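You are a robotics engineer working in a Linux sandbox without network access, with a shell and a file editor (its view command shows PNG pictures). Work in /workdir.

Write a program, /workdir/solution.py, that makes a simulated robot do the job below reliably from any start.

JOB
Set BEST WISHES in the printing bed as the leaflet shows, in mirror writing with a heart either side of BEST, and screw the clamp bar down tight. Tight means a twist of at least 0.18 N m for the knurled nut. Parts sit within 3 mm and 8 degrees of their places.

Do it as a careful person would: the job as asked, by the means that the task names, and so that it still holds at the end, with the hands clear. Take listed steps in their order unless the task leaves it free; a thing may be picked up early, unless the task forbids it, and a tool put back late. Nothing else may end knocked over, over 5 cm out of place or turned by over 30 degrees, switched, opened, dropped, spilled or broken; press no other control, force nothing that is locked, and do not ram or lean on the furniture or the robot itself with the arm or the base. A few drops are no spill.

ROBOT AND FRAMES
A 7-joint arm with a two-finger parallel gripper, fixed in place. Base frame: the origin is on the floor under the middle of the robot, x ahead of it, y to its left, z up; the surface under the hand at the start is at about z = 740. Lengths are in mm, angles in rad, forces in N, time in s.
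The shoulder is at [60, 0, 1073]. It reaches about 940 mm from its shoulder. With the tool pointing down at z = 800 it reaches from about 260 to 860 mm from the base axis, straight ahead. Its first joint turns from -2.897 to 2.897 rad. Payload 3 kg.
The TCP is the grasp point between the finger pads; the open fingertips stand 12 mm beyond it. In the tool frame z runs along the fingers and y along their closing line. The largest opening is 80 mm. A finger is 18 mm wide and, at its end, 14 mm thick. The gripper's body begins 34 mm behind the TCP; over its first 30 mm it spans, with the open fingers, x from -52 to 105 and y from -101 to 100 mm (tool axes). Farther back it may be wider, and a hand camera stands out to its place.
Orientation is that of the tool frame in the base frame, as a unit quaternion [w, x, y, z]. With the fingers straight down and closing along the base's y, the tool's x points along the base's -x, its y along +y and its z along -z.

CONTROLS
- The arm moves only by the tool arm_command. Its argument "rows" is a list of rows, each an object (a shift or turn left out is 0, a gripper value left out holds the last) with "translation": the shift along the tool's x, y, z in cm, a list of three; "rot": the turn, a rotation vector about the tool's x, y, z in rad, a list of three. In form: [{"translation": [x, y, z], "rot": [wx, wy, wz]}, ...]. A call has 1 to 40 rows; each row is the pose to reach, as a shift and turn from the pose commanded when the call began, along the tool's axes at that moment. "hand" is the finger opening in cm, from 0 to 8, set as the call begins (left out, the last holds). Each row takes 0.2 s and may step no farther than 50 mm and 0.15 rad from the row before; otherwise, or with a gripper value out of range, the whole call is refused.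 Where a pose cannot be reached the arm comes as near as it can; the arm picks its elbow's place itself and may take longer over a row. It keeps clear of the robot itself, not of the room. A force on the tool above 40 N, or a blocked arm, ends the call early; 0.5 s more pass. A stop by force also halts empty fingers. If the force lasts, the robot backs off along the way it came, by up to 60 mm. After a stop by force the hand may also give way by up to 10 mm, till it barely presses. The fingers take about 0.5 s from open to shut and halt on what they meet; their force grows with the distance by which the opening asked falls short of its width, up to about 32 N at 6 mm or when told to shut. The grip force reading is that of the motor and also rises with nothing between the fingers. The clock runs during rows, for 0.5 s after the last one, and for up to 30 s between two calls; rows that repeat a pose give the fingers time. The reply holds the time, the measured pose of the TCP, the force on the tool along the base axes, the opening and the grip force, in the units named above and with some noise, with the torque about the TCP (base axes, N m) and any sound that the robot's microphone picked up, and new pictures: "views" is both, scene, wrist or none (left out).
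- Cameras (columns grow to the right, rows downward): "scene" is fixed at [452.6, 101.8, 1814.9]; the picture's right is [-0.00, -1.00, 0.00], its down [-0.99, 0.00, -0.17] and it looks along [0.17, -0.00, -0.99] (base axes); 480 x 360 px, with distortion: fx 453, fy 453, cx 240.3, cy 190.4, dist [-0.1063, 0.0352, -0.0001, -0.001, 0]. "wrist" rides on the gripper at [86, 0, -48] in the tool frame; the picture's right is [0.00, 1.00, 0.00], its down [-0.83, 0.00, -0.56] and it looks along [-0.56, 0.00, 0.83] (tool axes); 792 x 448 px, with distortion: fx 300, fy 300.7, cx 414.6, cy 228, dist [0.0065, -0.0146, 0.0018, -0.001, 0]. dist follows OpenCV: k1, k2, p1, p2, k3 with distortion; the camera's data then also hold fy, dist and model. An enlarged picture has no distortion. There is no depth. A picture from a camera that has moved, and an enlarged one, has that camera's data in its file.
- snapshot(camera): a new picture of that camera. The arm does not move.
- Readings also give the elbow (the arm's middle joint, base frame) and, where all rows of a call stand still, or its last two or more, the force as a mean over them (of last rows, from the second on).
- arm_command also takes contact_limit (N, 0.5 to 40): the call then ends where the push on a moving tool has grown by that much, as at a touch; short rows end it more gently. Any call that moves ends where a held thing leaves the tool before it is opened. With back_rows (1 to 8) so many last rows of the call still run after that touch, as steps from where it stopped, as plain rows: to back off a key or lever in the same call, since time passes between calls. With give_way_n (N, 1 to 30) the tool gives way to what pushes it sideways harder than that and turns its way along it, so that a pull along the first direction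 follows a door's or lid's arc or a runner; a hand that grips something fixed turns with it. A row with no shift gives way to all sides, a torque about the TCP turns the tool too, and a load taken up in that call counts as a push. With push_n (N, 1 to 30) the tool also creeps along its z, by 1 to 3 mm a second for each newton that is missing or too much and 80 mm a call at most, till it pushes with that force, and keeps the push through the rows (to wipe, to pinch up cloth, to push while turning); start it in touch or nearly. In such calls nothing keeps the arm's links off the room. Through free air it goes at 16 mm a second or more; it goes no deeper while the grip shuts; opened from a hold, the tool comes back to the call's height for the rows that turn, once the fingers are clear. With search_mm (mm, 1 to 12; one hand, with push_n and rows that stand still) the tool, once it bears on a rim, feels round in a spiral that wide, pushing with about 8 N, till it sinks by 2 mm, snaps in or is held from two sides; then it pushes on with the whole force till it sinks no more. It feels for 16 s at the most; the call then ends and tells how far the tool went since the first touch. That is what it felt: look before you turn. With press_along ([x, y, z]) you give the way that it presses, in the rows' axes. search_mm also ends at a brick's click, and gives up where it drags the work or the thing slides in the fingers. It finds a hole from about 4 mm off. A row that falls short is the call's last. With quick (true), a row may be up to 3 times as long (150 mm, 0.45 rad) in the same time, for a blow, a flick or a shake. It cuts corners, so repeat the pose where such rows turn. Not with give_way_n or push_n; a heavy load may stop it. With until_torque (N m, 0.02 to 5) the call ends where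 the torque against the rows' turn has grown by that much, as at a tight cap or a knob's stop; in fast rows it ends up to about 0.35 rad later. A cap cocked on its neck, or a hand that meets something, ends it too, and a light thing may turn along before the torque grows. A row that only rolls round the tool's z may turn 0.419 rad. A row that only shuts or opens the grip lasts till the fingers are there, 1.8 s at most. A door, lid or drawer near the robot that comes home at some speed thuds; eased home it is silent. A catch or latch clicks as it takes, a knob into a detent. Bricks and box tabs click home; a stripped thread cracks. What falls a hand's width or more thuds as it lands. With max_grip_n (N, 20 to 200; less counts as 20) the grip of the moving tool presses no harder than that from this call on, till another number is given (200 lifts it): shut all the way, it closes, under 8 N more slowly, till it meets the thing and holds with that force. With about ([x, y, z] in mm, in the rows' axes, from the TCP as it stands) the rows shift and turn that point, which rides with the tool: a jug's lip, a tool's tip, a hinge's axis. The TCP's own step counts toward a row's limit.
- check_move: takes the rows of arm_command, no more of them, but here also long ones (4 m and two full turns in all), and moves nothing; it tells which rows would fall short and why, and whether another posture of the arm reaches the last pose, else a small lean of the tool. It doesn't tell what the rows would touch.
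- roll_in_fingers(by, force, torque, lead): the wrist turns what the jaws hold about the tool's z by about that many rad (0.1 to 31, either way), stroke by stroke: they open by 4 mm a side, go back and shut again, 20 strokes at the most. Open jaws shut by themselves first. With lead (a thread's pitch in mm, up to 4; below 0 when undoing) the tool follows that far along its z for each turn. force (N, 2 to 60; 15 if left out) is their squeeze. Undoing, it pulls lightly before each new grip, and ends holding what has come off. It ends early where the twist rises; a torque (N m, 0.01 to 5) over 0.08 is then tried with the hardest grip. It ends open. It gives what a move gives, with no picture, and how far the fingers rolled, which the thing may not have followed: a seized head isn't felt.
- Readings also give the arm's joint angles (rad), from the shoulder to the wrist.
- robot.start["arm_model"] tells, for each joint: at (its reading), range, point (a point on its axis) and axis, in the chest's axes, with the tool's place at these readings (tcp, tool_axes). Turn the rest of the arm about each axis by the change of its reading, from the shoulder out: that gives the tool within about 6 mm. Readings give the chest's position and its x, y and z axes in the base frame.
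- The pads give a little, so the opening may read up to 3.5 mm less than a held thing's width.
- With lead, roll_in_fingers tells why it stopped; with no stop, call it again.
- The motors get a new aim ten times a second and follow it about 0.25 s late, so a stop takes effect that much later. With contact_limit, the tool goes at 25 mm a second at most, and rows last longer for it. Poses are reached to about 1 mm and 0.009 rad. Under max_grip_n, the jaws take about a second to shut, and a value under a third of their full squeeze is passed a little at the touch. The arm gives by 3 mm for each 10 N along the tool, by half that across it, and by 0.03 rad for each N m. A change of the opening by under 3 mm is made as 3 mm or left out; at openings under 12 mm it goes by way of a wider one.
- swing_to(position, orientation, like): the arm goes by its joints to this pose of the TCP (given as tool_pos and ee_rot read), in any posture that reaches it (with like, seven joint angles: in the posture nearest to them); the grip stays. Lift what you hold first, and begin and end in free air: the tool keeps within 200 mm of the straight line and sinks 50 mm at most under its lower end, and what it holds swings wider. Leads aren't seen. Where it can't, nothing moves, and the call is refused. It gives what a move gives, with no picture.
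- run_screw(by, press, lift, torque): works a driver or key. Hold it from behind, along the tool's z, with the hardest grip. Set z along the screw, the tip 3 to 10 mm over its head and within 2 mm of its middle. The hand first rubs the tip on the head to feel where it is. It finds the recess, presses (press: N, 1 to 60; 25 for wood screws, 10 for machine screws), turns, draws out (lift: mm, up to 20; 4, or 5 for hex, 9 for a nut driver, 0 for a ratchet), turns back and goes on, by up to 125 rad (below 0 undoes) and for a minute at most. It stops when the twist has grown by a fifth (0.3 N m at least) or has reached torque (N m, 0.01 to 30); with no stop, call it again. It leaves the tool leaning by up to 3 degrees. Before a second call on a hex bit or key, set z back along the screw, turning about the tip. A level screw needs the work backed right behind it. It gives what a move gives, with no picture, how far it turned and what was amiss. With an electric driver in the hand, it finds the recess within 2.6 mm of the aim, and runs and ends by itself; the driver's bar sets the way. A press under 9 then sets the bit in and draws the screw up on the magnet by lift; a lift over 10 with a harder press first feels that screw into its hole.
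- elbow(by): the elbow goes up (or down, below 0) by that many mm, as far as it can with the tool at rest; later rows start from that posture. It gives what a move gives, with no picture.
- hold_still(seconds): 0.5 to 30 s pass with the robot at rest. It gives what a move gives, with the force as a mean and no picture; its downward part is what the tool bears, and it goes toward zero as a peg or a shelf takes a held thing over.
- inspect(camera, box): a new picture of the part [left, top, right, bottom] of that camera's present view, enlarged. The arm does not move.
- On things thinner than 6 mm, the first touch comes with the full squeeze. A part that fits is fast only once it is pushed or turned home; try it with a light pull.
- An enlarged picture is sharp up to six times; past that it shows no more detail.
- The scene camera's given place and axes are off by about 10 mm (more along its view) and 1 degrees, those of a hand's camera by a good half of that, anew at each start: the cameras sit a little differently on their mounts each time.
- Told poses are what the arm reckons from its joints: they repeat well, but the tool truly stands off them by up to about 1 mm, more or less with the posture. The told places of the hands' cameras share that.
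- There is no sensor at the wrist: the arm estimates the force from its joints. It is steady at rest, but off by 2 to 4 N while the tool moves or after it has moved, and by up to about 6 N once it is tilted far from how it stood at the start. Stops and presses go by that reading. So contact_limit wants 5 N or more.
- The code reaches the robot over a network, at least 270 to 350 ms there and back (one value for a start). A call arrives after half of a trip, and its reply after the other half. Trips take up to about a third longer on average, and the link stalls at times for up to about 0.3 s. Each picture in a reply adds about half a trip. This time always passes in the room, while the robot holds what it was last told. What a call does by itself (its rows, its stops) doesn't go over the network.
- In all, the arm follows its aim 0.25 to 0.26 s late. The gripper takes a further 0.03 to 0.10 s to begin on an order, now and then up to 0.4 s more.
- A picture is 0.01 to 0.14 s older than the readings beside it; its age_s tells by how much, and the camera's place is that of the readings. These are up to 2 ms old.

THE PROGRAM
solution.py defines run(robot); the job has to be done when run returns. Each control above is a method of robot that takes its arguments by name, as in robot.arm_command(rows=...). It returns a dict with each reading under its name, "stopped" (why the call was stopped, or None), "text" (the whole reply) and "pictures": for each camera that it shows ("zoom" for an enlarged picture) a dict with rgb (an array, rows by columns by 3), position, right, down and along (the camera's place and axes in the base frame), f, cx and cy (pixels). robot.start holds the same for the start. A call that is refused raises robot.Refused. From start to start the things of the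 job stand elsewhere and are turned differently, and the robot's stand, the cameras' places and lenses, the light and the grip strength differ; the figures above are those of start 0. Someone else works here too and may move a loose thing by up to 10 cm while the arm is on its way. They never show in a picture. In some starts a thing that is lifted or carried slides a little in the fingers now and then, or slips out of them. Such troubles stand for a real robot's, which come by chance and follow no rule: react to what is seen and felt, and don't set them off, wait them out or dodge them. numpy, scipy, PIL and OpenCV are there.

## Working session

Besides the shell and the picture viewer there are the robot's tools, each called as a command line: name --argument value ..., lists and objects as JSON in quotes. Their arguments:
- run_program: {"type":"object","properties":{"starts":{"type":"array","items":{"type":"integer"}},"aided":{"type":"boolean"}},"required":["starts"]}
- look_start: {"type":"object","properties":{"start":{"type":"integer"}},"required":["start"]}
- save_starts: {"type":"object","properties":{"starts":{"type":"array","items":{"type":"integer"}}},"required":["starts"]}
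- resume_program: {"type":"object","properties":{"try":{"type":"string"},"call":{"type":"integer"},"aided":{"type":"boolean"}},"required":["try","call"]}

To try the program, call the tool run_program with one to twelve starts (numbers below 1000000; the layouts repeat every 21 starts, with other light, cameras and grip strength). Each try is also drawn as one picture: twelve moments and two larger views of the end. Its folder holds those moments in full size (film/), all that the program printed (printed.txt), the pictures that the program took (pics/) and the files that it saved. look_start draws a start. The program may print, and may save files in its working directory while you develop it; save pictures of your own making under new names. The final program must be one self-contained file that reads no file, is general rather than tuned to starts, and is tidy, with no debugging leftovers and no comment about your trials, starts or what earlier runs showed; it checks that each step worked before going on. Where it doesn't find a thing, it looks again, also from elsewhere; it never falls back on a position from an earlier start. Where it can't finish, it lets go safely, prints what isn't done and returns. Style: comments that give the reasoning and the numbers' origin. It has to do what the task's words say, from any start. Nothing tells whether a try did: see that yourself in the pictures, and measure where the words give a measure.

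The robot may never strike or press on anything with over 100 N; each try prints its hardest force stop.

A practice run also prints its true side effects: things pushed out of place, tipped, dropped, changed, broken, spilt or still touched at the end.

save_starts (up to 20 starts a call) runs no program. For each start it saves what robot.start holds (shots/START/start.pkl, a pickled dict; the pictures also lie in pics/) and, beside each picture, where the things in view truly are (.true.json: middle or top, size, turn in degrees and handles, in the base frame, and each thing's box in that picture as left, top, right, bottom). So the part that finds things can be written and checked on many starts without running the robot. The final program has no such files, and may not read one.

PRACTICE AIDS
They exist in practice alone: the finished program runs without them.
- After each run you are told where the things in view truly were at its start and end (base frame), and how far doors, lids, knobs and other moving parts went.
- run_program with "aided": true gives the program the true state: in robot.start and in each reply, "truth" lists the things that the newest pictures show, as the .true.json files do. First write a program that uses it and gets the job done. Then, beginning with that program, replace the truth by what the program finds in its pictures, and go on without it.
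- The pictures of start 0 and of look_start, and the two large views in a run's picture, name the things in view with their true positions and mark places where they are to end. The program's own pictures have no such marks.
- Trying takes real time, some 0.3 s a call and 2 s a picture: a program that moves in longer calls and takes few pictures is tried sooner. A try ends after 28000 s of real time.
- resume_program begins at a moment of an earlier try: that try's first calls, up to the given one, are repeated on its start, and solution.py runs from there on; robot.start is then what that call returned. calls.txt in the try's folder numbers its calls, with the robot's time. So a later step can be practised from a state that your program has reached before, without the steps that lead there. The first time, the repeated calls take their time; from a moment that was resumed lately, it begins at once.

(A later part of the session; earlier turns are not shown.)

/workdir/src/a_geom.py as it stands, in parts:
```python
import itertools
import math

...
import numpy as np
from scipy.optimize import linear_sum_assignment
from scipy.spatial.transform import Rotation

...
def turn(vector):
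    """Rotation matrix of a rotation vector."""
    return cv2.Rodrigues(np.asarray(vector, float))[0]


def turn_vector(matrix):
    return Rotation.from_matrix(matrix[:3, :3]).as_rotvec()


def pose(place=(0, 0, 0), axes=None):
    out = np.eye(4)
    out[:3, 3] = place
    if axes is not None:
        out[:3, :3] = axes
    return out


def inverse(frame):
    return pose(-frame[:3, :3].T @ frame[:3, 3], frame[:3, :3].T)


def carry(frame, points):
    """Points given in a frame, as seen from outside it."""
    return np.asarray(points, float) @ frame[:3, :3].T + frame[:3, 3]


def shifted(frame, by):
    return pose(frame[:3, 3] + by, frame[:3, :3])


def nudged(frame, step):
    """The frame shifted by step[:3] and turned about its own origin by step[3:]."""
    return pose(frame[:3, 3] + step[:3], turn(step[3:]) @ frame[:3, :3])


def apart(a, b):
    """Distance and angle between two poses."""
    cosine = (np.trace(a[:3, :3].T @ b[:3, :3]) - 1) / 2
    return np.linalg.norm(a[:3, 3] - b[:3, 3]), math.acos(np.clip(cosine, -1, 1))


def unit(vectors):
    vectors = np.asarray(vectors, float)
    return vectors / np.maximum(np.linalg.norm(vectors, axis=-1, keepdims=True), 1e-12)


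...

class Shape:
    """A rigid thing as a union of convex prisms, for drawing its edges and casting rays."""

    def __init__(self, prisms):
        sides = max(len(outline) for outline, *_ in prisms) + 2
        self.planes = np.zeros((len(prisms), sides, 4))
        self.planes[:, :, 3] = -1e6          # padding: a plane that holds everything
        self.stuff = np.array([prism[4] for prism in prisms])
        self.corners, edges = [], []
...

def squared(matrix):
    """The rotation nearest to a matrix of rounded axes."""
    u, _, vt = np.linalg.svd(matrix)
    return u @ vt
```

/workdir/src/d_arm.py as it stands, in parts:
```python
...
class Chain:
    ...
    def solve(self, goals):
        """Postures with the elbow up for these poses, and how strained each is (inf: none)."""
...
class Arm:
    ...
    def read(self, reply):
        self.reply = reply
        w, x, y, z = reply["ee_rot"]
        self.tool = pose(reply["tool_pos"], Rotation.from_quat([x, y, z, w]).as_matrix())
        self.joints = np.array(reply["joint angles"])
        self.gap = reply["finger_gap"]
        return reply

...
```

View /workdir/tmp/a.png

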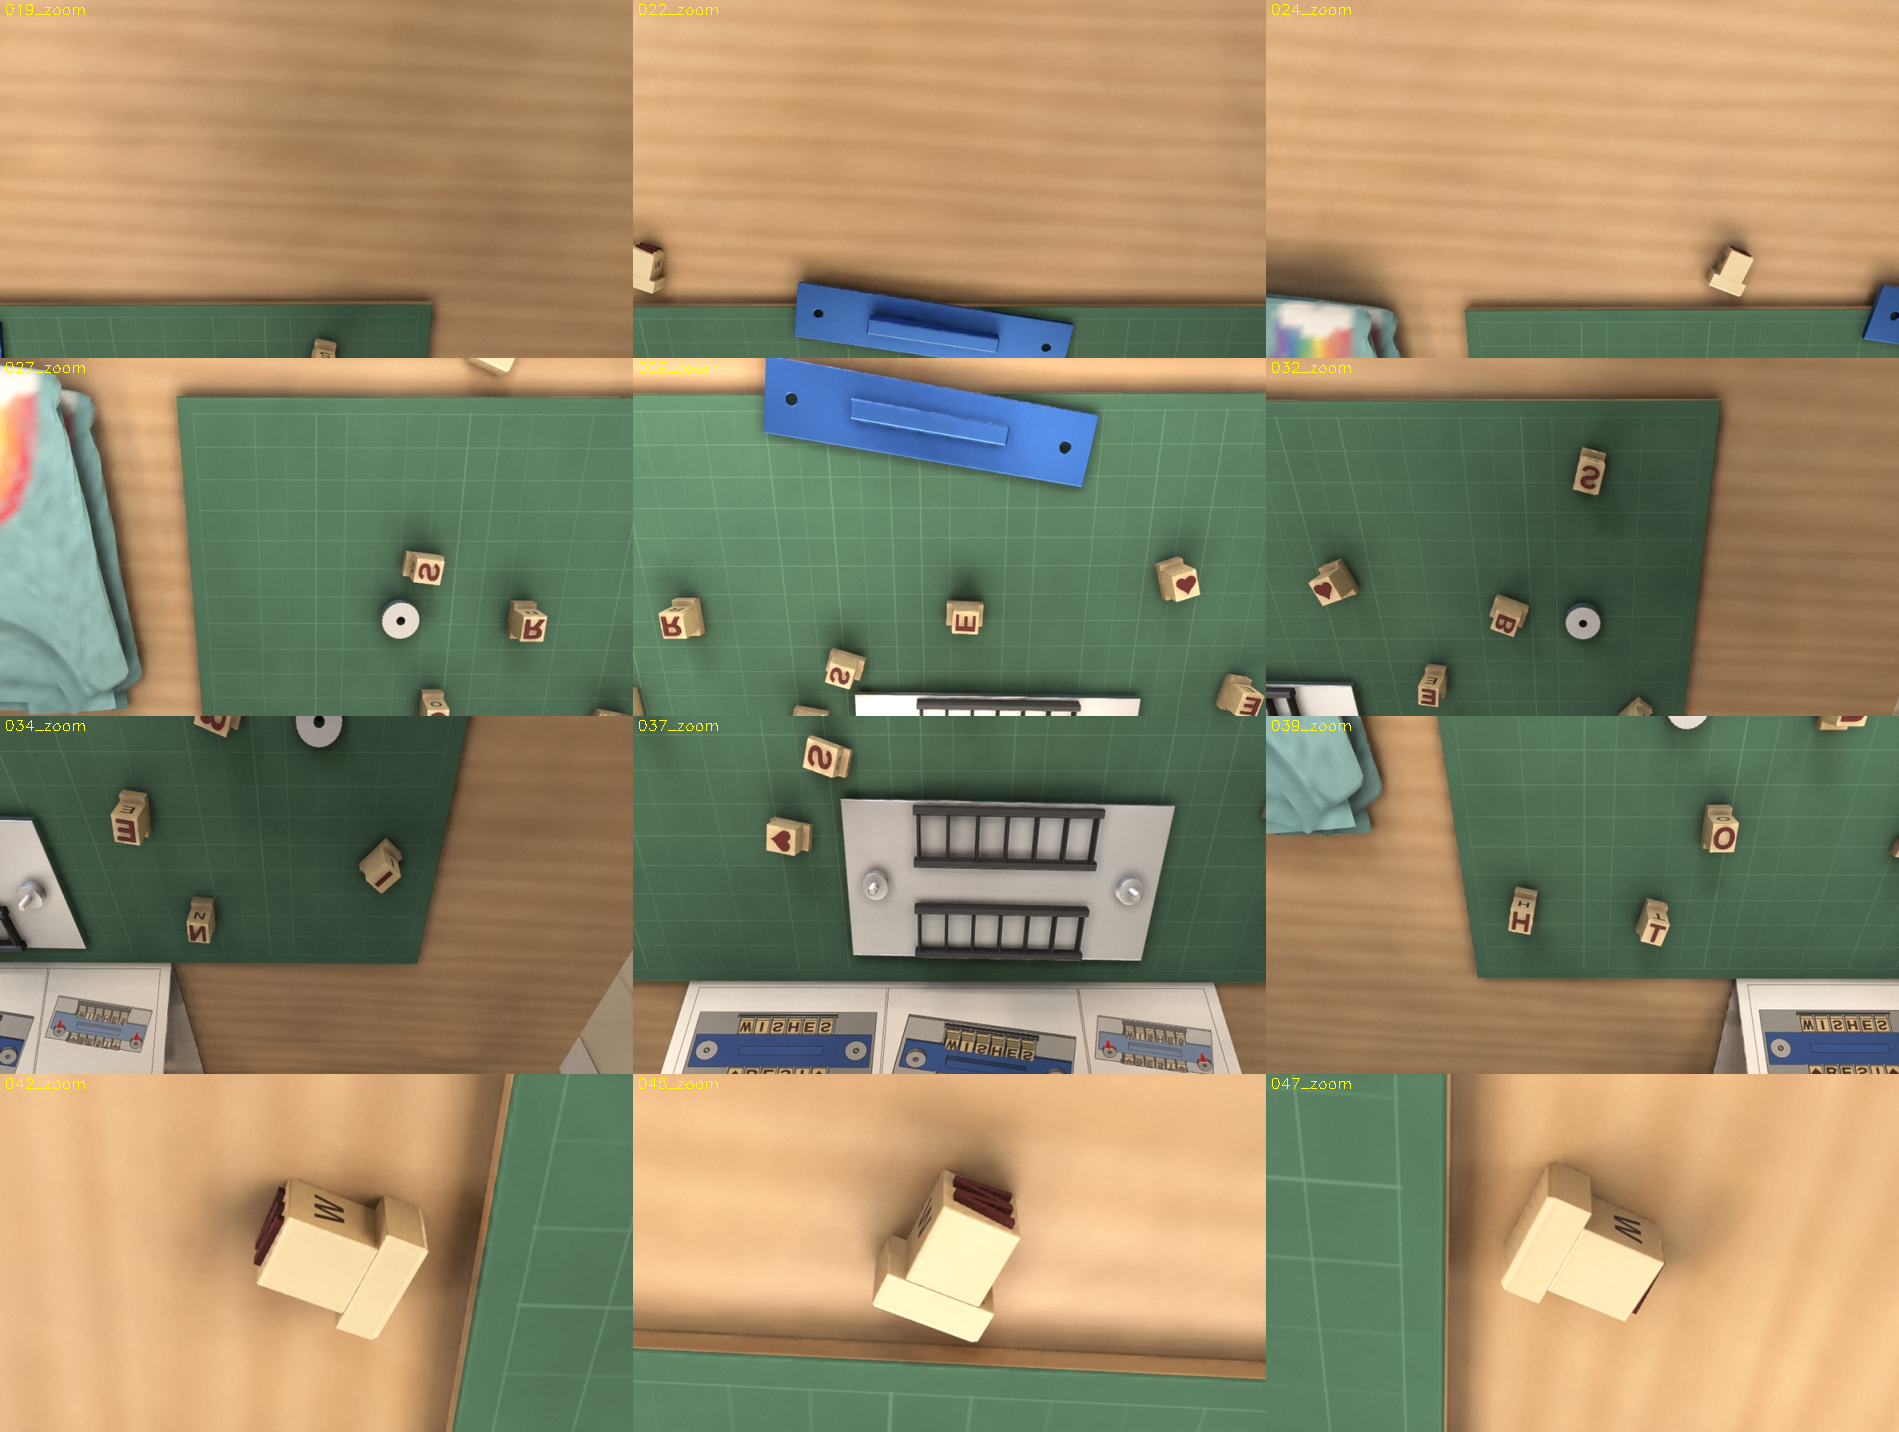

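View /workdir/tmp/a.png

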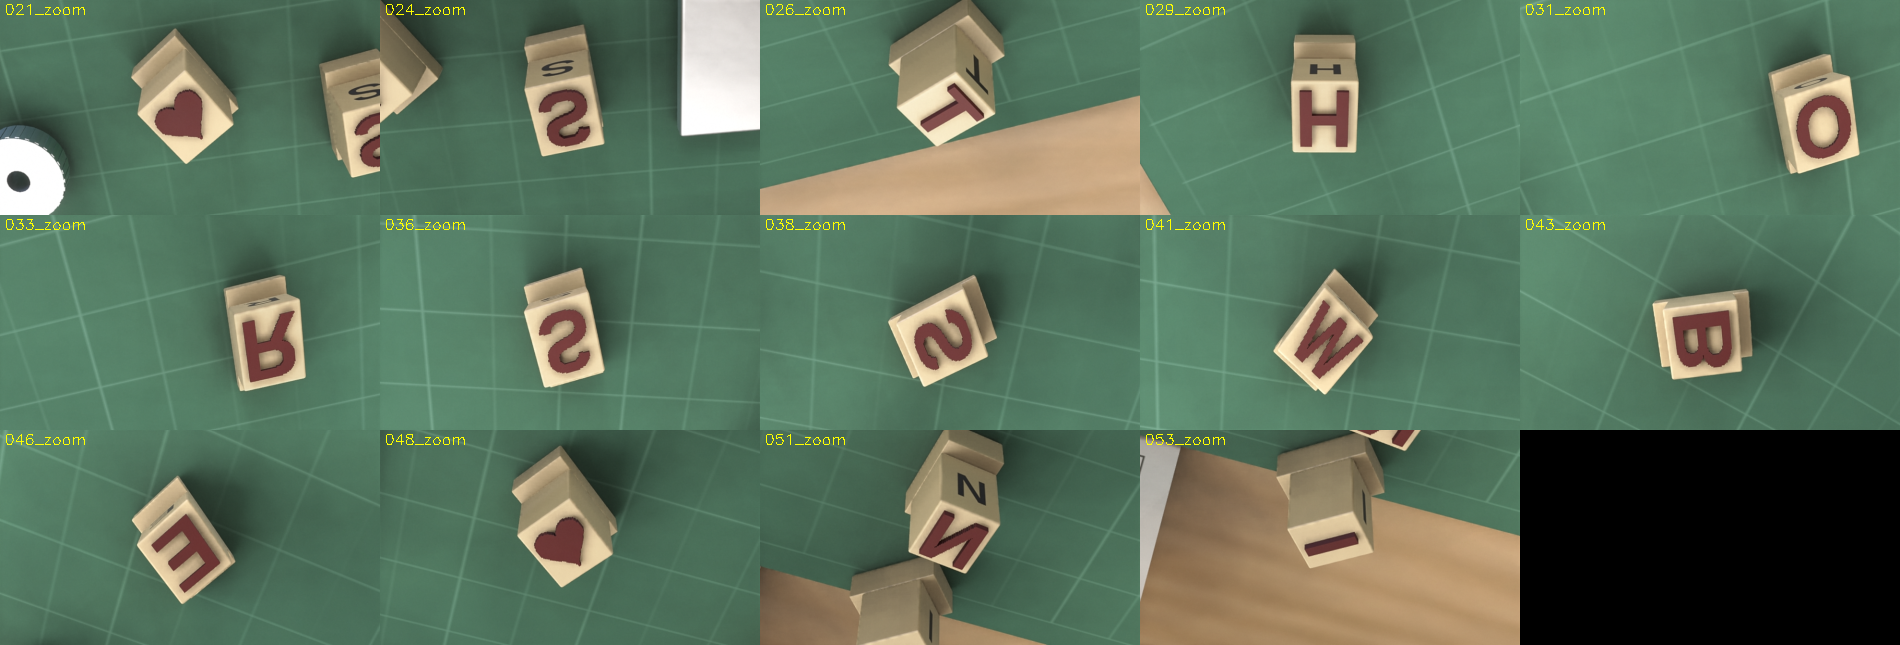

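```bash
cd /workdir && python3 - <<'E'
s=open('src/a_geom.py').read()
a=s.index("class Shape:")
new='''def squared(matrix):
    """The rotation nearest to a matrix of rounded axes."""
    u, _, vt = np.linalg.svd(matrix)
    return u @ vt


def upright(place, angle):
    return pose(place, turn(Z * angle))


def span(low, high, step):
    """Evenly spread values from low to high, both included, at most step apart."""
    return np.linspace(low, high, max(2, math.ceil((high - low) / step) + 1))


# ---------------------------------------------------------------------------
# Shapes: unions of convex prisms.
# ---------------------------------------------------------------------------

PLAIN, LIGHT, DARK = 0, 1, -1       # a prism's shade, where it is known beside its neighbours


def box(xs, ys, zs, shade=PLAIN):
    return [(xs[0], ys[0]), (xs[1], ys[0]), (xs[1], ys[1]), (xs[0], ys[1])], *zs, 2, shade


def disc(x, radius, zs, shade=PLAIN, sides=24):
    angles = np.arange(sides) * 2 * math.pi / sides
    return np.c_[x + radius * np.cos(angles), radius * np.sin(angles)], *zs, 2, shade


def ridge(middle, width, zs, chamfer, ends, axis, shade):
    """A bar along x (axis 0) or y (axis 1) with both upper edges chamfered."""
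    w, (low, top) = width / 2, zs
    section = np.array([(-w, low), (w, low), (w, top - chamfer), (w - chamfer, top),
                        (chamfer - w, top), (-w, top - chamfer)]) + (middle, 0)
    return (section if axis == 0 else section[::-1, ::-1]), *ends, axis, shade


class Shape:
    """A rigid thing, for drawing its edges, casting rays at it and keeping clear of it.
    A prism is (anticlockwise outline, low end, high end, axis, shade)."""

    def __init__(self, prisms):
        sides = max(len(outline) for outline, *_ in prisms) + 2
        self.planes = np.zeros((len(prisms), sides, 4), np.float32)
        self.planes[:, :, 3] = -1e6          # padding: a plane that holds everything
        self.shades = np.array([prism[4] for prism in prisms])
        edges = []
        for index, (outline, low, high, axis, _) in enumerate(prisms):
            count = len(outline)
            ends = [np.roll(np.c_[np.full(count, h), outline], axis, axis=1) for h in (low, high)]
            along = np.eye(3)[axis]
            normals = unit(np.cross(np.roll(ends[0], -1, axis=0) - ends[0], along))
            self.planes[index, :count] = np.c_[normals, -np.sum(normals * ends[0], axis=1)]
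            self.planes[index, count:count + 2] = [[*-along, low], [*along, -high]]
            for i in range(count):
                j = (i + 1) % count
                edges += [(ends[0][i], ends[0][j], normals[i], -along),
                          (ends[1][i], ends[1][j], normals[i], along),
                          (ends[0][i], ends[1][i], normals[i - 1], normals[i])]
        self.edges = np.array(edges, float)
        self.corners = np.unique(self.edges[:, 0], axis=0)
        self.middle = (self.corners.min(axis=0) + self.corners.max(axis=0)) / 2
        self.radius = np.linalg.norm(self.corners - self.middle, axis=1).max()

    def along_edges(self, chosen, spacing):
        a, b = self.edges[chosen, 0], self.edges[chosen, 1]
        counts = np.maximum(np.linalg.norm(b - a, axis=1) // spacing, 1).astype(int)
        edge = np.repeat(np.arange(len(a)), counts)
        share = (np.arange(len(edge)) - (np.cumsum(counts) - counts)[edge] + 0.5) / counts[edge]
        return a[edge] + share[:, None] * (b - a)[edge], unit(b - a)[edge]

    @functools.cached_property
    def wire(self):
        """Points on all edges, closer together than a finger is thick, at most one in 3 mm."""
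        points = np.vstack([self.corners, self.along_edges(slice(None), 5)[0]])
        return points[np.unique(np.round(points / 3), axis=0, return_index=True)[1]]

    def cast(self, eye, targets):
        """Along rays from eye (0) through targets (1): where the first prism is met, and which."""
        normals = self.planes[..., :3].transpose(1, 0, 2)
        rate = normals @ (targets - eye).T.astype(np.float32)
        rate[np.abs(rate) < 1e-9] = 1e-9
        at = -(normals @ eye + self.planes[..., 3].T).astype(np.float32)[..., None] / rate
        enter = np.where(rate < 0, at, -np.inf).max(axis=0)
        leave = np.where(rate > 0, at, np.inf).min(axis=0)
        enter[(enter >= leave) | (leave < 0)] = np.inf
        first = enter.min(axis=0)
        return first, np.where(np.isfinite(first), enter.argmin(axis=0), -1)

    def distance(self, points):
        """Distance of points from the shape (a little short near corners), below 0 inside."""
        planes = self.planes.transpose(1, 0, 2)
        reach = planes[..., :3] @ points.T.astype(np.float32) + planes[..., 3:]
        return reach.max(axis=0).min(axis=0)

    def outline(self, eye, spacing):
        """Points and directions of the edges that show from eye, and how the shade steps across
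        them. Creases within a dark prism don't show."""
        a, _, one, other = self.edges.transpose(1, 0, 2)
        faces = np.sum((eye - a) * one, axis=1) > 0, np.sum((eye - a) * other, axis=1) > 0
        sharp = np.sum(one * other, axis=1) < 0.8
        points, along = self.along_edges((faces[0] != faces[1]) | (faces[0] & sharp), spacing)
        across = 0.2 * unit(np.cross(along, points - eye))
        depth, hit = self.cast(eye, np.vstack([points, points + across, points - across]))
        count = len(points)
        seen = depth[:count] > 1 - 0.3 / np.linalg.norm(points - eye, axis=1)
        left, right = np.where(hit < 0, PLAIN, self.shades[hit])[count:].reshape(2, count)
        keep = seen & ((left != DARK) | (right != DARK))
        step = (left - right) // 2 * (left * right < 0)
        return points[keep], along[keep], step[keep]
'''
s=s[:a]+new
s=s.replace("import itertools\n","import functools\nimport itertools\n").replace("from scipy.optimize import linear_sum_assignment\n","")
open('src/a_geom.py','w').write(s)
E
cat > src/b_parts.py <<'E'
# ---------------------------------------------------------------------------
# The things of the job. Sizes come from fitting these shapes to enlarged pictures. Each frame
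# has its origin in the middle of the underside, with z up.
# ---------------------------------------------------------------------------

# The bed: x runs along the rows, to the right as seen from the robot; y points away from it.
PLATE, PITCH, ROW, STUD, SPACER_TOP, STUD_TOP = 8.0, 19.62, 32.65, 89.45, 17.7, 31.0
BED = Shape(
    [box((-110, 110), (-54, 54), (1, PLATE - 0.1), LIGHT)]
    + [ridge(side * y, 5.8, (PLATE - 0.1, 17.9), 1.9, (-62.2, 62.2), 0, DARK)
       for side in (-1, 1) for y in (16.1, 49.2)]
    + [ridge(k * PITCH, 2.3, (PLATE - 0.1, 16.8), 0.8, ends, 1, DARK)
       for ends in ((-49.2, -16.1), (16.1, 49.2)) for k in range(-3, 4)]
    + [disc(side * STUD, radius, zs, LIGHT, 12) for side in (-1, 1)
       for radius, zs in ((9.1, (PLATE - 0.1, SPACER_TOP)), (3, (SPACER_TOP, STUD_TOP)))])

# A block: a long foot and a body whose top bears the glyph, 2 mm proud and upright along y.
FOOT_TOP, BODY_TOP, GLYPH_TOP = 9.8, 30.0, 32.0
BLOCK = Shape([box((-8, 8), (-13, 13), (0, FOOT_TOP)), box((-8, 8), (-9, 9), (FOOT_TOP, BODY_TOP))])

NUT = Shape([disc(0, 8.2, (0, 4), LIGHT), disc(0, 13.1, (4, 14), LIGHT),
             disc(0, 3.3, (13, 14.02), DARK, 12)])

BAR = Shape([box((-106, 106), (-22, 22), (0, 5)), box((-49.5, 49.5), (-5.65, 5.65), (5, 17))]
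            + [disc(side * STUD, 3.6, (4, 5.02), DARK, 12) for side in (-1, 1)])

# The cutting mat, with its origin on its top, and the leaflet that leans back from its far edge.
MAT_HALF, MAT_THICK = np.array([425.0, 165.0]), 8.0
MAT = Shape([box((-MAT_HALF[0], MAT_HALF[0]), (-MAT_HALF[1], MAT_HALF[1]), (-1, 0))])
E
cat > src/c_view.py <<'E'
# ---------------------------------------------------------------------------
# Pictures, and fitting shapes to the edges in them.
# ---------------------------------------------------------------------------

FAINT = 0.08    # a step of log brightness that is as likely grain as an edge


class Mount:
    """How the hand's camera truly sits against its told place; shared by all its pictures."""

    def __init__(self):
        self.shift = np.eye(4)


class View:
    """An undistorted picture in log brightness, which makes contrasts independent of the light.
    Covers are the (shape, pose) pairs that may hide things in it."""

    def __init__(self, image, told, f, centre, mount, covers=()):
        self.image, self.told, self.f, self.centre = image, told, f, np.asarray(centre, float)
        self.mount, self.covers = mount, list(covers)
        self.blurred = functools.cache(
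            lambda level: cv2.GaussianBlur(image, (0, 0), 0.7 * 2 ** level))

    @classmethod
    def of(cls, picture, mount, covers=()):
        rgb, f, centre = picture["rgb"], picture["f"], (picture["cx"], picture["cy"])
        if "dist" in picture:
            lens = np.array([[f, 0, centre[0]], [0, picture["fy"], centre[1]], [0, 0, 1]])
            plain = lens.copy()
            plain[1, 1] = f
            rgb = cv2.undistort(rgb, lens, np.array(picture["dist"]), None, plain)
        axes = squared(np.array([picture["right"], picture["down"], picture["along"]]).T)
        image = np.log(rgb.astype(np.float32) + 12)     # the offset tames the grain in the dark
        return cls(image, pose(picture["position"], axes), f, centre, mount, covers)

    @property
    def camera(self):
        return self.told @ self.mount.shift

    @property
    def eye(self):
        return self.camera[:3, 3]

    def project(self, points):
        seen = carry(inverse(self.camera), points)
        return seen[..., :2] / np.maximum(seen[..., 2:], 1e-3) * self.f + self.centre

    def scale(self, point):
        """Pixels for each mm at that point."""
        return self.f / max((point - self.eye) @ self.camera[:3, 2], 1.0)

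    def on_level(self, pixels, height):
        """Where the pixels' rays meet a height."""
        flat = (np.asarray(pixels, float) - self.centre) / self.f
        rays = np.concatenate([flat, np.ones_like(flat[..., :1])], axis=-1) @ self.camera[:3, :3].T
        return self.eye + rays * (height - self.eye[2]) / np.minimum(rays[..., 2:], -1e-3)

    def pick(self, pixels, blur=1.0):
        """Colours at a two-way array of pixels, smoothed over about blur pixels."""
        pixels = pixels.astype(np.float32)
        image = self.blurred(max(0, round(math.log2(max(blur, 1)))))
        return cv2.remap(image, pixels[..., 0], pixels[..., 1], cv2.INTER_LINEAR,
                         borderMode=cv2.BORDER_REPLICATE)

    def shows(self, points, border=3):
        """Which points are in the picture and behind none of the covers."""
        pixels, eye = self.project(points), self.eye
        size = np.array(self.image.shape[1::-1])
        shown = ((pixels > border) & (pixels < size - 1 - border)).all(axis=1)
        rays = unit(points - eye)
        for shape, frame in self.covers:
            middle = carry(frame, shape.middle) - eye
            near = shown & (middle @ middle - (rays @ middle) ** 2 < shape.radius ** 2)
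            if near.any():
                back = inverse(frame)
                shown[near] = shape.cast(carry(back, eye), carry(back, points[near]))[0] > 0.995
        return shown

    def but(self, covers):
        """The same picture with more covers."""
        other = copy.copy(self)
        other.covers = self.covers + list(covers)
        return other

    def aimed(self, point, radius, step, along=None):
        """The picture as a camera at the same place would take it that looks along a direction
        (at the point, if none is given) and shows so much around the point, step mm a pixel."""
        along = unit(point - self.eye) if along is None else along
        right = unit(np.cross(self.camera[:3, 1], along))
        camera = pose(self.eye, np.c_[right, np.cross(along, right), along])
        seen, half = carry(inverse(camera), point), math.ceil(radius / step)
        other = View(None, camera, seen[2] / step, half - seen[:2] / step, Mount())
        pixels = np.indices((2 * half + 1,) * 2)[::-1].transpose(1, 2, 0)
        plane = np.dstack([(pixels - other.centre) * step, np.full(pixels.shape[:2], seen[2])])
        image = self.pick(self.project(carry(camera, plane)), 0.7 * step * self.scale(point))
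        return View(image, camera, other.f, other.centre, other.mount, self.covers)


def visible_edges(view, shape, frame, spacing):
    """The shape's edge points that the view shows: in space, in the picture, their normals there
    and the step of shade along these."""
    points, along, step = shape.outline(carry(inverse(frame), view.eye), spacing)
    points, along = carry(frame, points), along @ frame[:3, :3].T
    keep = view.shows(points)
    points, pixels = points[keep], view.project(points[keep])
    tangents = unit(view.project(points + 0.1 * along[keep]) - pixels)
    return points, pixels, tangents[:, ::-1] * (1, -1), step[keep]


def find_edges(view, pixels, normals, steps, reach):
    """For each point: how far along its normal the picture's edge lies (within reach pixels), and
    how clear it is, from 0 to 1. Edges that run another way or step the wrong way don't count."""
    pace = max(1.0, reach / 5)
    count = math.ceil(reach / pace) + 2
    offsets = np.arange(-count, count + 1) * pace
    line = pixels[:, None] + offsets[:, None] * normals[:, None]
    aside = pace * (normals[:, ::-1] * (1, -1))[:, None]
    before, middle, after = (view.pick(line + k * aside, pace) for k in (-1, 0, 1))
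    profile = (before + middle + after) / 3
    across, along = profile[:, 2:] - profile[:, :-2], (after - before)[:, 1:-1]
    strength = np.linalg.norm(across, axis=2)
    strength[across.sum(axis=2) * steps[:, None] < 0] = 0
    left, centre, right = strength[:, :-2], strength[:, 1:-1], strength[:, 2:]
    clear = np.maximum(centre - 1.5 * np.linalg.norm(along, axis=2)[:, 1:-1], 0)
    clear = (centre >= left) * (centre >= right) * clear / (clear + FAINT)
    offsets = offsets[2:-2] + pace * (left - right) / np.minimum(2 * (left + right) - 4 * centre, -1e-6)
    best = (clear * np.exp(-0.5 * (offsets / (reach + 0.5)).clip(-3, 3) ** 2)).argmax(axis=1)
    rows = np.arange(len(pixels))
    return offsets[rows, best].clip(-2 * reach, 2 * reach), clear[rows, best]


def spacing_of(shape):
    """Enough edge points for a steady fit, whatever the size."""
    return max(1.5, shape.radius / 30)


def support(views, shape, frame):
    """How well the pictures bear out the shape's edges at that pose, from 0 to 1."""
    total, count = 0.0, 0
    for view in views:
        points, pixels, normals, steps = visible_edges(view, shape, frame, spacing_of(shape))
        if len(points):
            slack = max(1.0, 0.5 * view.scale(points.mean(axis=0)))
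            offsets, clear = find_edges(view, pixels, normals, steps, 1.5 * slack)
            total += np.sum(clear * np.exp(-0.5 * (offsets / slack) ** 2))
            count += len(points)
    return total / max(count, 30)


def loose(shift, tilt, axes=np.eye(3)):
    """Weights for what is known of a pose: its spreads along and about some axes."""
    both = np.kron(np.eye(2), axes)
    spread = np.r_[np.broadcast_to(shift, 3), np.broadcast_to(tilt, 3)]
    return both @ np.diag(spread ** -2.0) @ both.T


def fit(views, shape, frame, reach, known, calibrate=False):
    """The pose near frame at which the shape's edges lie on those in the pictures: robust least
    squares, looking reach mm far at first and half as far each time. With calibrate, the camera's
    mount is fitted along with it."""
    first, mount = frame, views[0].mount
    # The task gives the mount as off by some 6 mm and 0.6 degrees; without calibrate it is fixed.
    weights = np.zeros((12, 12))
    weights[:6, :6], weights[6:, 6:] = known, loose(8, 0.015) * (1 if calibrate else 1e12)
    was = np.eye(4) if calibrate else mount.shift
    reaches = [reach / 1.6 ** k for k in range(12) if reach / 1.6 ** k > 0.7]
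    for reach in reaches + [0.7, 0.6]:
        rates, misses, clears, slacks = [], [], [], []
        for view in views:
            points, pixels, normals, steps = visible_edges(view, shape, frame, spacing_of(shape))
            if len(points) < 8:
                continue
            camera, scale = view.camera, view.scale(points.mean(axis=0))
            offsets, clear = find_edges(view, pixels, normals, steps, max(reach * scale, 1.5))
            seen = carry(inverse(camera), points)
            side = np.c_[normals, -np.sum(normals * (pixels - view.centre), axis=1) / view.f]
            way = side @ camera[:3, :3].T
            rates.append(np.c_[way, np.cross(points - frame[:3, 3], way), -side, -np.cross(seen, side)])
            misses.append(offsets * seen[:, 2] / view.f)
            # Neighbouring points err alike: a picture counts as 20 points good to 0.2 mm.
            clears.append(clear * 20 / 0.2 ** 2 / max(len(points), 20))
            slacks.append(np.full(len(points), max(reach / 2.5, 0.5 / scale)))
        if not rates:
            break
        rates, misses, clears, slacks = map(np.concatenate, (rates, misses, clears, slacks))
        gone = np.r_[difference(frame, first), difference(mount.shift, was)]
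        step, slack = np.zeros(12), 4.0
        for _ in range(6):
            trust = clears / (1 + ((misses - rates @ step) / (slack * slacks)) ** 2) / max(reach, 1) ** 2
            step = np.linalg.solve(rates.T * trust @ rates + weights,
                                   rates.T * trust @ misses - weights @ gone)
            slack = max(slack / 2, 1)
        frame = nudged(frame, step[:6])
        if calibrate:
            mount.shift = mount.shift @ nudged(np.eye(4), step[6:])
    return frame


def search(view, shape, frames, reach, step, along=None):
    """Tries each pose at all shifts of up to reach mm across the line of sight (or across the
    direction along). Gives (score, shifted pose) for each, the best first."""
    middle = np.mean([carry(frame, shape.middle) for frame in frames], axis=0)
    small = view.aimed(middle, 1.5 * shape.radius + reach + 3 * step, step, along)
    slopes = [cv2.Sobel(small.image, -1, dx, 1 - dx, scale=0.25) for dx in (1, 0)]
    angles = np.arange(12) * math.pi / 12
    across = np.array([np.linalg.norm(math.cos(a) * slopes[0] + math.sin(a) * slopes[1], axis=2)
                       for a in angles])
    clear = np.maximum(across - 1.5 * np.roll(across, 6, axis=0), 0)
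    clear = clear / (clear + 2 * FAINT)
    clear = np.array([(layer + cv2.dilate(layer, np.ones((3, 3)))) / 2 for layer in clear])
    half = math.ceil(reach / step)
    windows = np.lib.stride_tricks.sliding_window_view(
        np.pad(clear, ((0, 0), (half, half), (half, half))), (2 * half + 1,) * 2, axis=(1, 2))
    found = []
    for frame in frames:
        _, pixels, normals, _ = visible_edges(small, shape, frame, 2 * spacing_of(shape))
        layer = np.round(np.arctan2(normals[:, 1], normals[:, 0]) / angles[1]).astype(int) % 12
        column, row = np.round(pixels).astype(int).T
        scores = windows[layer, row, column].sum(axis=0) / (len(pixels) + 10)
        shift = (np.array(np.unravel_index(scores.argmax(), scores.shape))[::-1] - half) * step
        found.append((scores.max(), shifted(frame, small.camera[:3, :2] @ shift)))
    return sorted(found, key=lambda entry: -entry[0])
E
python3 - <<'E'
s=open('/workdir/src/a_geom.py').read()
s=s.replace("import functools\n","import copy\nimport functools\n")
s=s.replace('''def apart(a, b):''','''def difference(a, b):
    """The step by which b has to be nudged to become a."""
    return np.r_[(a - b)[:3, 3], turn_vector(a[:3, :3] @ b[:3, :3].T)]


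def apart(a, b):''')
open('/workdir/src/a_geom.py','w').write(s)
E
cat > tmp/dev.py <<'E'
import json,pickle,glob,time,sys,os
for _f in sorted(glob.glob('/workdir/src/*.py')): exec(compile(open(_f).read(),_f,'exec'))
np.set_printoptions(precision=2,suppress=True,linewidth=160)
def load(path):
    path=path[:-4] if path.endswith('.png') else path
    d=json.load(open(path+'.json')); d['rgb']=cv2.imread(path+'.png')[:,:,::-1].copy(); return d
def bgr(v): return (np.exp(v.image)-12).clip(0,255).astype(np.uint8)[:,:,::-1].copy()
def draw(v,items,im=None,col=(0,0,255)):
    im=bgr(v) if im is None else im
    for sh,T in items:
        for p in visible_edges(v,sh,T,max(.5,2.5/v.scale(T[:3,3])))[1]: cv2.circle(im,(int(p[0]*16),int(p[1]*16)),10,col,-1,cv2.LINE_AA,4)
    return im
def label(im,t,p=(4,16),col=(0,255,255)):
    cv2.putText(im,t,(int(p[0]),int(p[1])),0,.5,(0,0,0),3); cv2.putText(im,t,(int(p[0]),int(p[1])),0,.5,col,1); return im
def mont(ims,cols,sc=1,name='tmp/a.png'):
    ims=[cv2.resize(i,None,fx=sc,fy=sc,interpolation=cv2.INTER_AREA) for i in ims]
    h=max(i.shape[0] for i in ims); w=max(i.shape[1] for i in ims)
    ims=[cv2.copyMakeBorder(i,0,h-i.shape[0],0,w-i.shape[1],0) for i in ims]
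    while len(ims)%cols: ims.append(ims[0]*0)
    cv2.imwrite('/workdir/'+name,np.vstack([np.hstack(ims[i:i+cols]) for i in range(0,len(ims),cols)]))
def truth(n):
    T={}
    for c in('scene','wrist'):
        for t in json.load(open(f'/workdir/shots/{n}/pics/000_{c}.true.json'))['things']: T[(t['name'],tuple(t['centre']))]=t
    return list(T.values())
SETS=[0,3,4,5,7,8,10,12,14,15,16,17,20]
def dataset(n,mount):
    d=f'/workdir/runs/{"011" if n==4 else "012"}_start{n}'
    log=json.load(open(d+'/log.json')); fs=[f for f in sorted(glob.glob(d+'/pics/*.png')) if '/000_' not in f]
    out={}
    for l,f in zip(log['log'],fs): out.setdefault(l['tag'],[]).append(View.of(load(f),mount))
    out['last']=[View.of(load(fs[-1]),mount)]
    out['mat']=upright(log['mat'][0],log['mat'][1]-math.pi/2)
    return out
E
cat > tmp/t1.py <<'E'
from dev import *
ims=[];res={}
for n in SETS:
    m=Mount(); D=dataset(n,m); t=time.time(); v=D['over'][0]; M=D['mat']
    best=[]
    for x in(-220,0,220):
        best+=search(v,BED,[M@upright((x,0,0),a) for a in np.radians(np.arange(-90,90,4))],140,2.5,-Z)[:2]
    best.sort(key=lambda e:-e[0]); t1=time.time()-t
    B=fit([v],BED,best[0][1],6,loose((20,20,8),(.01,.01,.2)))
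    s0=support([v],BED,B)
    Bs=[fit([w],BED,search(w,BED,[B],25,1.5)[0][1],5,loose(20,.03)) for w in D['bed']]
    # joint
    vs=D['bed']
    B1=fit(vs,BED,Bs[0],12,loose(30,.03),True)
    print(n,np.round([b[0] for b in best[:4]],2),'%.2f'%s0,[round(support([w],BED,b),2) for w,b in zip(vs,Bs)],[round(support([w],BED,B1),2) for w in vs],B1[:3,3],B1[:2,2]*1000,difference(m.shift,np.eye(4))*[1,1,1,1000,1000,1000],'%.1f %.1f'%(t1,time.time()-t),[t['centre'] for t in truth(n) if 'bed' in t['name']])
    res[n]=(B1,m.shift)
pickle.dump(res,open('cal.pkl','wb'))
E
cd tmp && python3 t1.py 2>&1 | sed 's/np.float64//g'
```

```text
0 [0.64 0.63 0.33 0.33] 0.56 [(0.24), (0.27), (0.28), (0.27), (0.26)] [(0.77), (0.72), (0.79), (0.73), (0.76)] [775.61  97.9  748.49] [1.02 1.1 ] [  2.21   1.16 -10.06   0.91  -3.23   1.15] 0.8 1.8 [[776.0, 98.0, 763.0]]
3 [0.64 0.63 0.34 0.34] 0.59 [(0.15), (0.17), (0.15), (0.11), (0.1)] [(0.72), (0.71), (0.83), (0.71), (0.75)] [715.07 149.85 747.97] [-1.44  1.95] [-2.99 -3.52 -2.88 -8.95 -0.47 -9.23] 0.8 1.7 [[715.0, 150.0, 763.0]]
4 [0.67 0.65 0.41 0.4 ] 0.69 [(0.18), (0.13), (0.21), (0.09), (0.09)] [(0.75), (0.71), (0.84), (0.79), (0.78)] [726.37 122.81 748.22] [-2.47  0.19] [ 1.46 -6.72  1.97  0.32 -2.96 -1.57] 0.7 1.6 [[726.0, 122.0, 763.0]]
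5 [0.59 0.58 0.32 0.31] 0.50 [(0.28), (0.2), (0.25), (0.15), (0.22)] [(0.71), (0.55), (0.76), (0.59), (0.6)] [610.9  541.47 747.44] [-1.02 -0.85] [ 1.87 -1.41  5.27  3.35 -1.1   1.71] 0.8 1.7 [[612.0, 541.0, 763.0]]
7 [0.68 0.63 0.36 0.35] 0.72 [(0.16), (0.24), (0.1), (0.25), (0.12)] [(0.77), (0.7), (0.79), (0.65), (0.76)] [628.28 127.87 747.84] [-2.27  1.23] [ 4.63 -0.01 -2.73 -2.15 -5.41  0.19] 0.8 1.7 [[628.0, 128.0, 763.0]]
8 [0.68 0.66 0.34 0.34] 0.60 [(0.27), (0.23), (0.18), (0.31), (0.17)] [(0.79), (0.74), (0.72), (0.75), (0.75)] [714.7  150.01 747.37] [-2.48  1.12] [-0.38  0.31  6.93 -3.13  6.3  -5.06] 0.8 1.7 [[715.0, 150.0, 763.0]]
10 [0.69 0.6  0.46 0.43] 0.66 [(0.2), (0.13), (0.23), (0.13), (0.23)] [(0.83), (0.72), (0.8), (0.67), (0.81)] [710.88 144.79 748.3 ] [0.2  1.21] [  0.31   3.39   2.9   -2.78   1.71 -11.7 ] 0.8 1.7 [[711.0, 145.0, 763.0]]
12 [0.66 0.63 0.41 0.41] 0.60 [(0.08), (0.08), (0.11), (0.15), (0.06)] [(0.78), (0.67), (0.8), (0.68), (0.74)] [803.19 135.41 746.91] [-3.64 -7.11] [-4.45  3.91  3.48 -6.57  1.69 -0.53] 0.8 1.7 [[802.0, 136.0, 763.0]]
14 [0.64 0.64 0.33 0.32] 0.63 [(0.14), (0.16), (0.18), (0.16), (0.14)] [(0.81), (0.72), (0.86), (0.75), (0.78)] [715.11  50.45 748.55] [-1.33  0.47] [  2.7    0.2  -11.99   6.16  -9.37  -0.41] 0.8 1.8 [[715.0, 50.0, 763.0]]
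15 [0.61 0.6  0.3  0.29] 0.54 [(0.06), (0.1), (0.08), (0.07), (0.05)] [(0.75), (0.64), (0.77), (0.68), (0.66)] [768.52 100.3  746.61] [-0.42  2.55] [ -1.94   4.65   2.06  -6.2  -13.06   3.32] 0.8 1.8 [[768.0, 101.0, 763.0]]
16 [0.62 0.61 0.31 0.3 ] 0.51 [(0.19), (0.11), (0.17), (0.13), (0.15)] [(0.74), (0.37), (0.54), (0.14), (0.02)] [702.37  39.98 744.54] [ 7.93 11.77] [ -6.09  -1.98   6.27   6.14  16.23 -27.48] 0.8 1.8 [[712.0, 51.0, 763.0]]
17 [0.64 0.62 0.33 0.32] 0.58 [(0.3), (0.29), (0.28), (0.25), (0.07)] [(0.79), (0.7), (0.86), (0.73), (0.75)] [715.39 150.48 747.86] [-2.63  1.21] [ -3.67  -0.21   0.08   0.23  -5.58 -12.58] 0.9 1.8 [[715.0, 150.0, 763.0]]
20 [0.68 0.67 0.36 0.35] 0.66 [(0.21), (0.17), (0.15), (0.3), (0.28)] [(0.79), (0.76), (0.82), (0.72), (0.82)] [691.22  90.47 749.43] [-3.42  0.44] [-0.29  3.19  3.45  4.98  3.28 -3.86] 0.8 1.8 [[690.0, 90.0, 763.0]]
```

```bash
cd /workdir/tmp && cat > t2.py <<'E'
from dev import *
m=Mount(); m.shift=pickle.load(open('cal.pkl','rb'))[0][1]
names='♥STHORSSWBE♥NI'; ims=[]; out=[]
for nm,f in zip(names,(21,24,26,29,31,33,36,38,41,43,46,48,51,53)):
    v=View.of(load(f'/workdir/runs/007_start0/pics/{f:03d}_zoom'),m)
    L=v.image; red=((L[...,0]-L[...,1]>.4)&(L[...,0]<5.1)).astype(np.uint8)
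    n,lab,st,c=cv2.connectedComponentsWithStats(red); k=1+np.argmin([np.linalg.norm(c[i]-(396,260))+(1e4 if st[i,4]<800 else 0) for i in range(1,n)])
    p=v.on_level(c[k],780); p[2]=748
    t=time.time(); r=search(v,BLOCK,[upright(p,a) for a in np.radians(np.arange(0,180,7.5))],8,.8); t1=time.time()-t
    T=fit([v],BLOCK,r[0][1],2.5,loose((9,9,2),(.02,.02,.3)))
    print(nm,np.round([x[0] for x in r[:4]],2),round(support([v],BLOCK,T),2),T[:3,3],T[:2,2],'%.2f %.2f'%(t1,time.time()-t))
    xs=np.arange(-9,9.01,.08); G=np.stack(np.meshgrid(xs,-xs),-1)
    top=v.pick(v.project(carry(T,np.dstack([G,G[...,0]*0+32]))))
    e=carry(inverse(T),v.eye); s=np.sign(e[1])
    side=v.pick(v.project(carry(T,np.dstack([-s*G[...,0],G[...,0]*0+9*s,G[...,1]+21]))))
    ims.append((np.exp(np.vstack([top,side]))-12).clip(0,255).astype(np.uint8)[:,:,::-1]); out.append((nm,top,side,e))
pickle.dump(out,open('gl.pkl','wb'))
mont(ims,7)
E
python3 t2.py
```

```text
♥ [0.61 0.55 0.52 0.44] 0.73 [806.05 -89.26 748.45] [-0.  0.] 0.02 0.03
S [0.72 0.61 0.55 0.5 ] 0.81 [816.37 -41.62 749.15] [-0.01 -0.  ] 0.02 0.03
T [0.58 0.52 0.46 0.45] 0.78 [ 849.46 -248.03  748.  ] [-0.02  0.  ] 0.02 0.03
H [0.64 0.64 0.55 0.49] 0.84 [ 762.69 -268.89  748.88] [-0.01  0.  ] 0.02 0.03
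O [0.61 0.56 0.5  0.45] 0.67 [ 756.51 -150.96  748.33] [0. 0.] 0.02 0.03
R [0.62 0.59 0.52 0.51] 0.7 [684.48 -93.31 748.48] [0. 0.] 0.02 0.03
S [0.68 0.65 0.5  0.47] 0.82 [606.49  55.2  749.5 ] [0.01 0.  ] 0.02 0.03
S [0.63 0.59 0.52 0.49] 0.73 [586.13 130.62 749.2 ] [0. 0.] 0.02 0.03
W [0.7  0.61 0.52 0.52] 0.79 [646.44 124.34 749.86] [-0.01 -0.02] 0.02 0.03
B [0.59 0.54 0.49 0.49] 0.72 [658.47 372.89 748.96] [ 0. -0.] 0.02 0.03
E [0.72 0.6  0.58 0.53] 0.79 [723.   290.92 749.96] [-0.03  0.02] 0.02 0.03
♥ [0.61 0.58 0.48 0.47] 0.72 [785.47 263.43 748.11] [-0.01 -0.  ] 0.02 0.03
N [0.59 0.56 0.45 0.42] 0.78 [811.57 351.89 747.94] [-0.01 -0.01] 0.02 0.03
I [0.51 0.48 0.41 0.4 ] 0.72 [857.08 355.27 747.62] [-0.01 -0.01] 0.02 0.03
```

View /workdir/tmp/a.png

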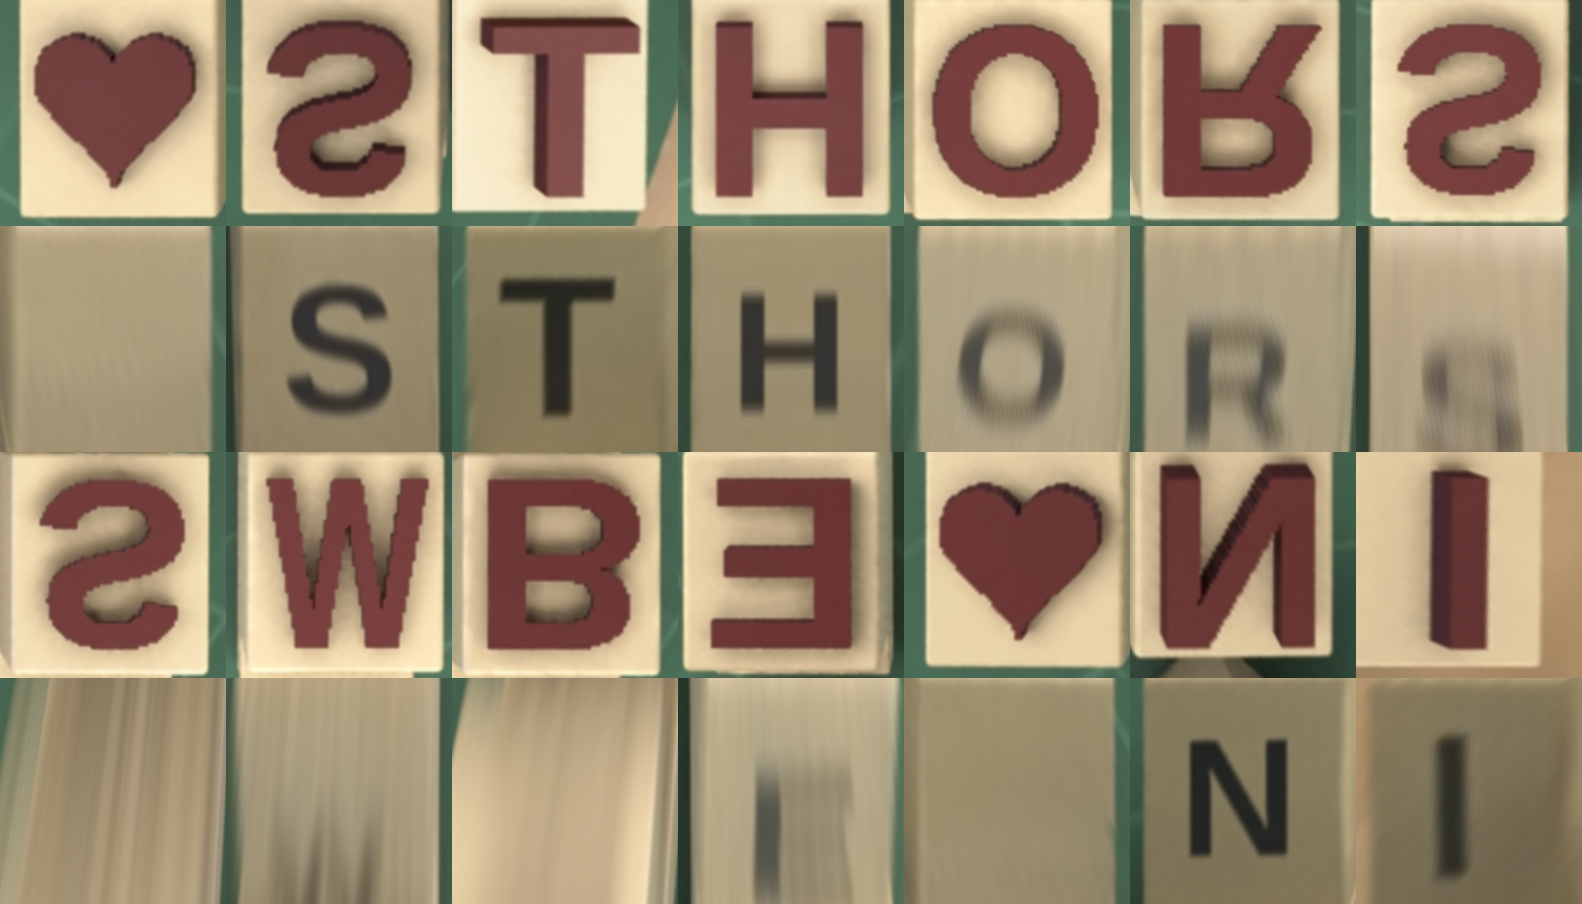

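```bash
cd /workdir/tmp && cat > t3.py <<'E'
from dev import *
out=pickle.load(open('gl.pkl','rb')); ims=[]; seen={}
for i,(nm,top,side,e) in enumerate(out):
    if i in(1,6,11): continue
    g=np.exp(top[...,1]); r=top[...,0]-top[...,1]
    m=((g<(np.percentile(g[30:-30,30:-30],95)*.25+np.percentile(g[30:-30,30:-30],15)*.75)+12)&(r>.15)).astype(np.uint8)
    m=cv2.morphologyEx(m,cv2.MORPH_CLOSE,np.ones((3,3)))
    n,lab,st,_=cv2.connectedComponentsWithStats(m); m=(lab==1+st[1:,4].argmax()).astype(np.float32)
    d=2*e[:2]/(e[2]-30)/.08*(1,-1)
    k=m.copy()
    for t in np.linspace(0,1,12): k=np.minimum(k,cv2.warpAffine(m,np.array([[1,0,-t*d[0]],[0,1,-t*d[1]]]),m.shape))
    k=(cv2.GaussianBlur(k,(0,0),1.)>.4).astype(np.uint8)
    if nm in'SR': k=k[::-1,::-1]
    k=k[:,::-1].copy()
    cs,_=cv2.findContours(k,cv2.RETR_LIST,cv2.CHAIN_APPROX_NONE); cs=sorted([c for c in cs if cv2.contourArea(c)>80],key=lambda c:-cv2.contourArea(c))
    c0=(cs[0].max(0)+cs[0].min(0))/2
    ps=[np.round((cv2.approxPolyDP(c,2.6,True)-c0)[:,0]*(.8,-.8)).astype(int) for c in cs]
    print(nm,((c0[0]-112.5)*.08).round(2),' / '.join(' '.join(f'{x},{y}' for x,y in p) for p in ps))
    im=np.zeros((226,226,3),np.uint8); im[k>0]=90
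    cv2.polylines(im,[(p*(1.25,-1.25)+c0[0]).astype(np.int32) for p in ps],True,(0,255,255)); ims.append(im)
mont(ims,6)
E
python3 t3.py
```

```text
♥ [ 0.   -0.04] -41,57 -59,43 -62,29 -61,11 -49,-6 -9,-46 -2,-59 1,-59 5,-48 62,14 60,44 52,52 36,59 16,54 4,44 -28,59
T [-0.2  -0.04] -56,66 -56,48 -22,48 -13,45 -12,-66 14,-67 14,34 29,46 57,48 56,65
H [ 0.12 -0.08] -58,65 -58,-67 -30,-66 -30,-16 -21,-12 27,-14 30,-66 57,-67 58,64 46,67 30,65 30,25 26,13 -4,10 -27,12 -30,65
O [-0.04 -0.04] -32,62 -54,42 -62,24 -65,-10 -57,-38 -42,-54 -14,-67 16,-67 43,-56 57,-39 64,-14 65,11 51,46 35,59 14,67 -15,67 / -3,47 7,47 20,42 32,30 38,14 38,-13 34,-23 22,-37 6,-46 -6,-46 -19,-41 -30,-30 -36,-16 -36,14 -30,28 -18,42
R [0.   0.04] -61,66 -61,-66 -34,-66 -32,-27 -24,-18 -3,-17 30,-66 61,-66 34,-24 35,-17 55,14 54,41 49,50 40,59 20,67 / -32,33 -20,45 5,46 8,42 16,42 24,34 26,20 16,8 7,5 -28,5 -33,8
S [0.04 0.12] -26,66 -36,61 -49,45 -51,30 -46,11 -38,2 -21,-7 21,-17 26,-22 27,-34 12,-46 -12,-46 -22,-40 -30,-28 -46,-28 -56,-30 -51,-45 -38,-59 -18,-67 15,-68 41,-58 51,-47 56,-34 56,-18 48,-2 30,9 -14,19 -22,24 -23,30 -18,37 -5,42 6,38 17,42 26,31 33,30 50,35 48,50 34,63 19,68
W [-0.76 -0.12] -62,66 -64,62 -40,-66 -14,-66 -6,-6 0,10 10,-22 17,-66 41,-67 64,65 44,66 34,10 27,4 24,6 23,16 19,21 13,63 9,66 -9,66 -13,58 -18,19 -24,6 -30,3 -43,65
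B [-0.04 -0.16] -50,53 -59,35 -59,22 -51,5 -42,-4 -51,-27 -50,-45 -46,-55 -35,-63 -19,-68 58,-68 59,64 22,68 -17,68 -33,64 / -30,32 -22,42 -9,46 29,45 32,40 30,20 10,11 -14,10 -30,20 / -22,-28 -16,-18 -6,-14 26,-14 32,-19 32,-29 28,-36 4,-44 -17,-41
E [0.76 0.  ] -53,66 -56,56 -55,-65 55,-65 54,-46 -23,-45 -26,-41 -26,-18 -22,-10 46,-8 46,10 42,13 -23,14 -26,28 -25,44 -7,47 50,48 50,66
N [ 0.08 -0.08] -57,66 -57,-64 -33,-65 -32,3 -24,18 26,-65 56,-67 57,63 33,65 32,1 22,-15 -23,61 -28,65
I [-0.2  -0.12] -8,68 -13,66 -11,-66 12,-68 11,65
```

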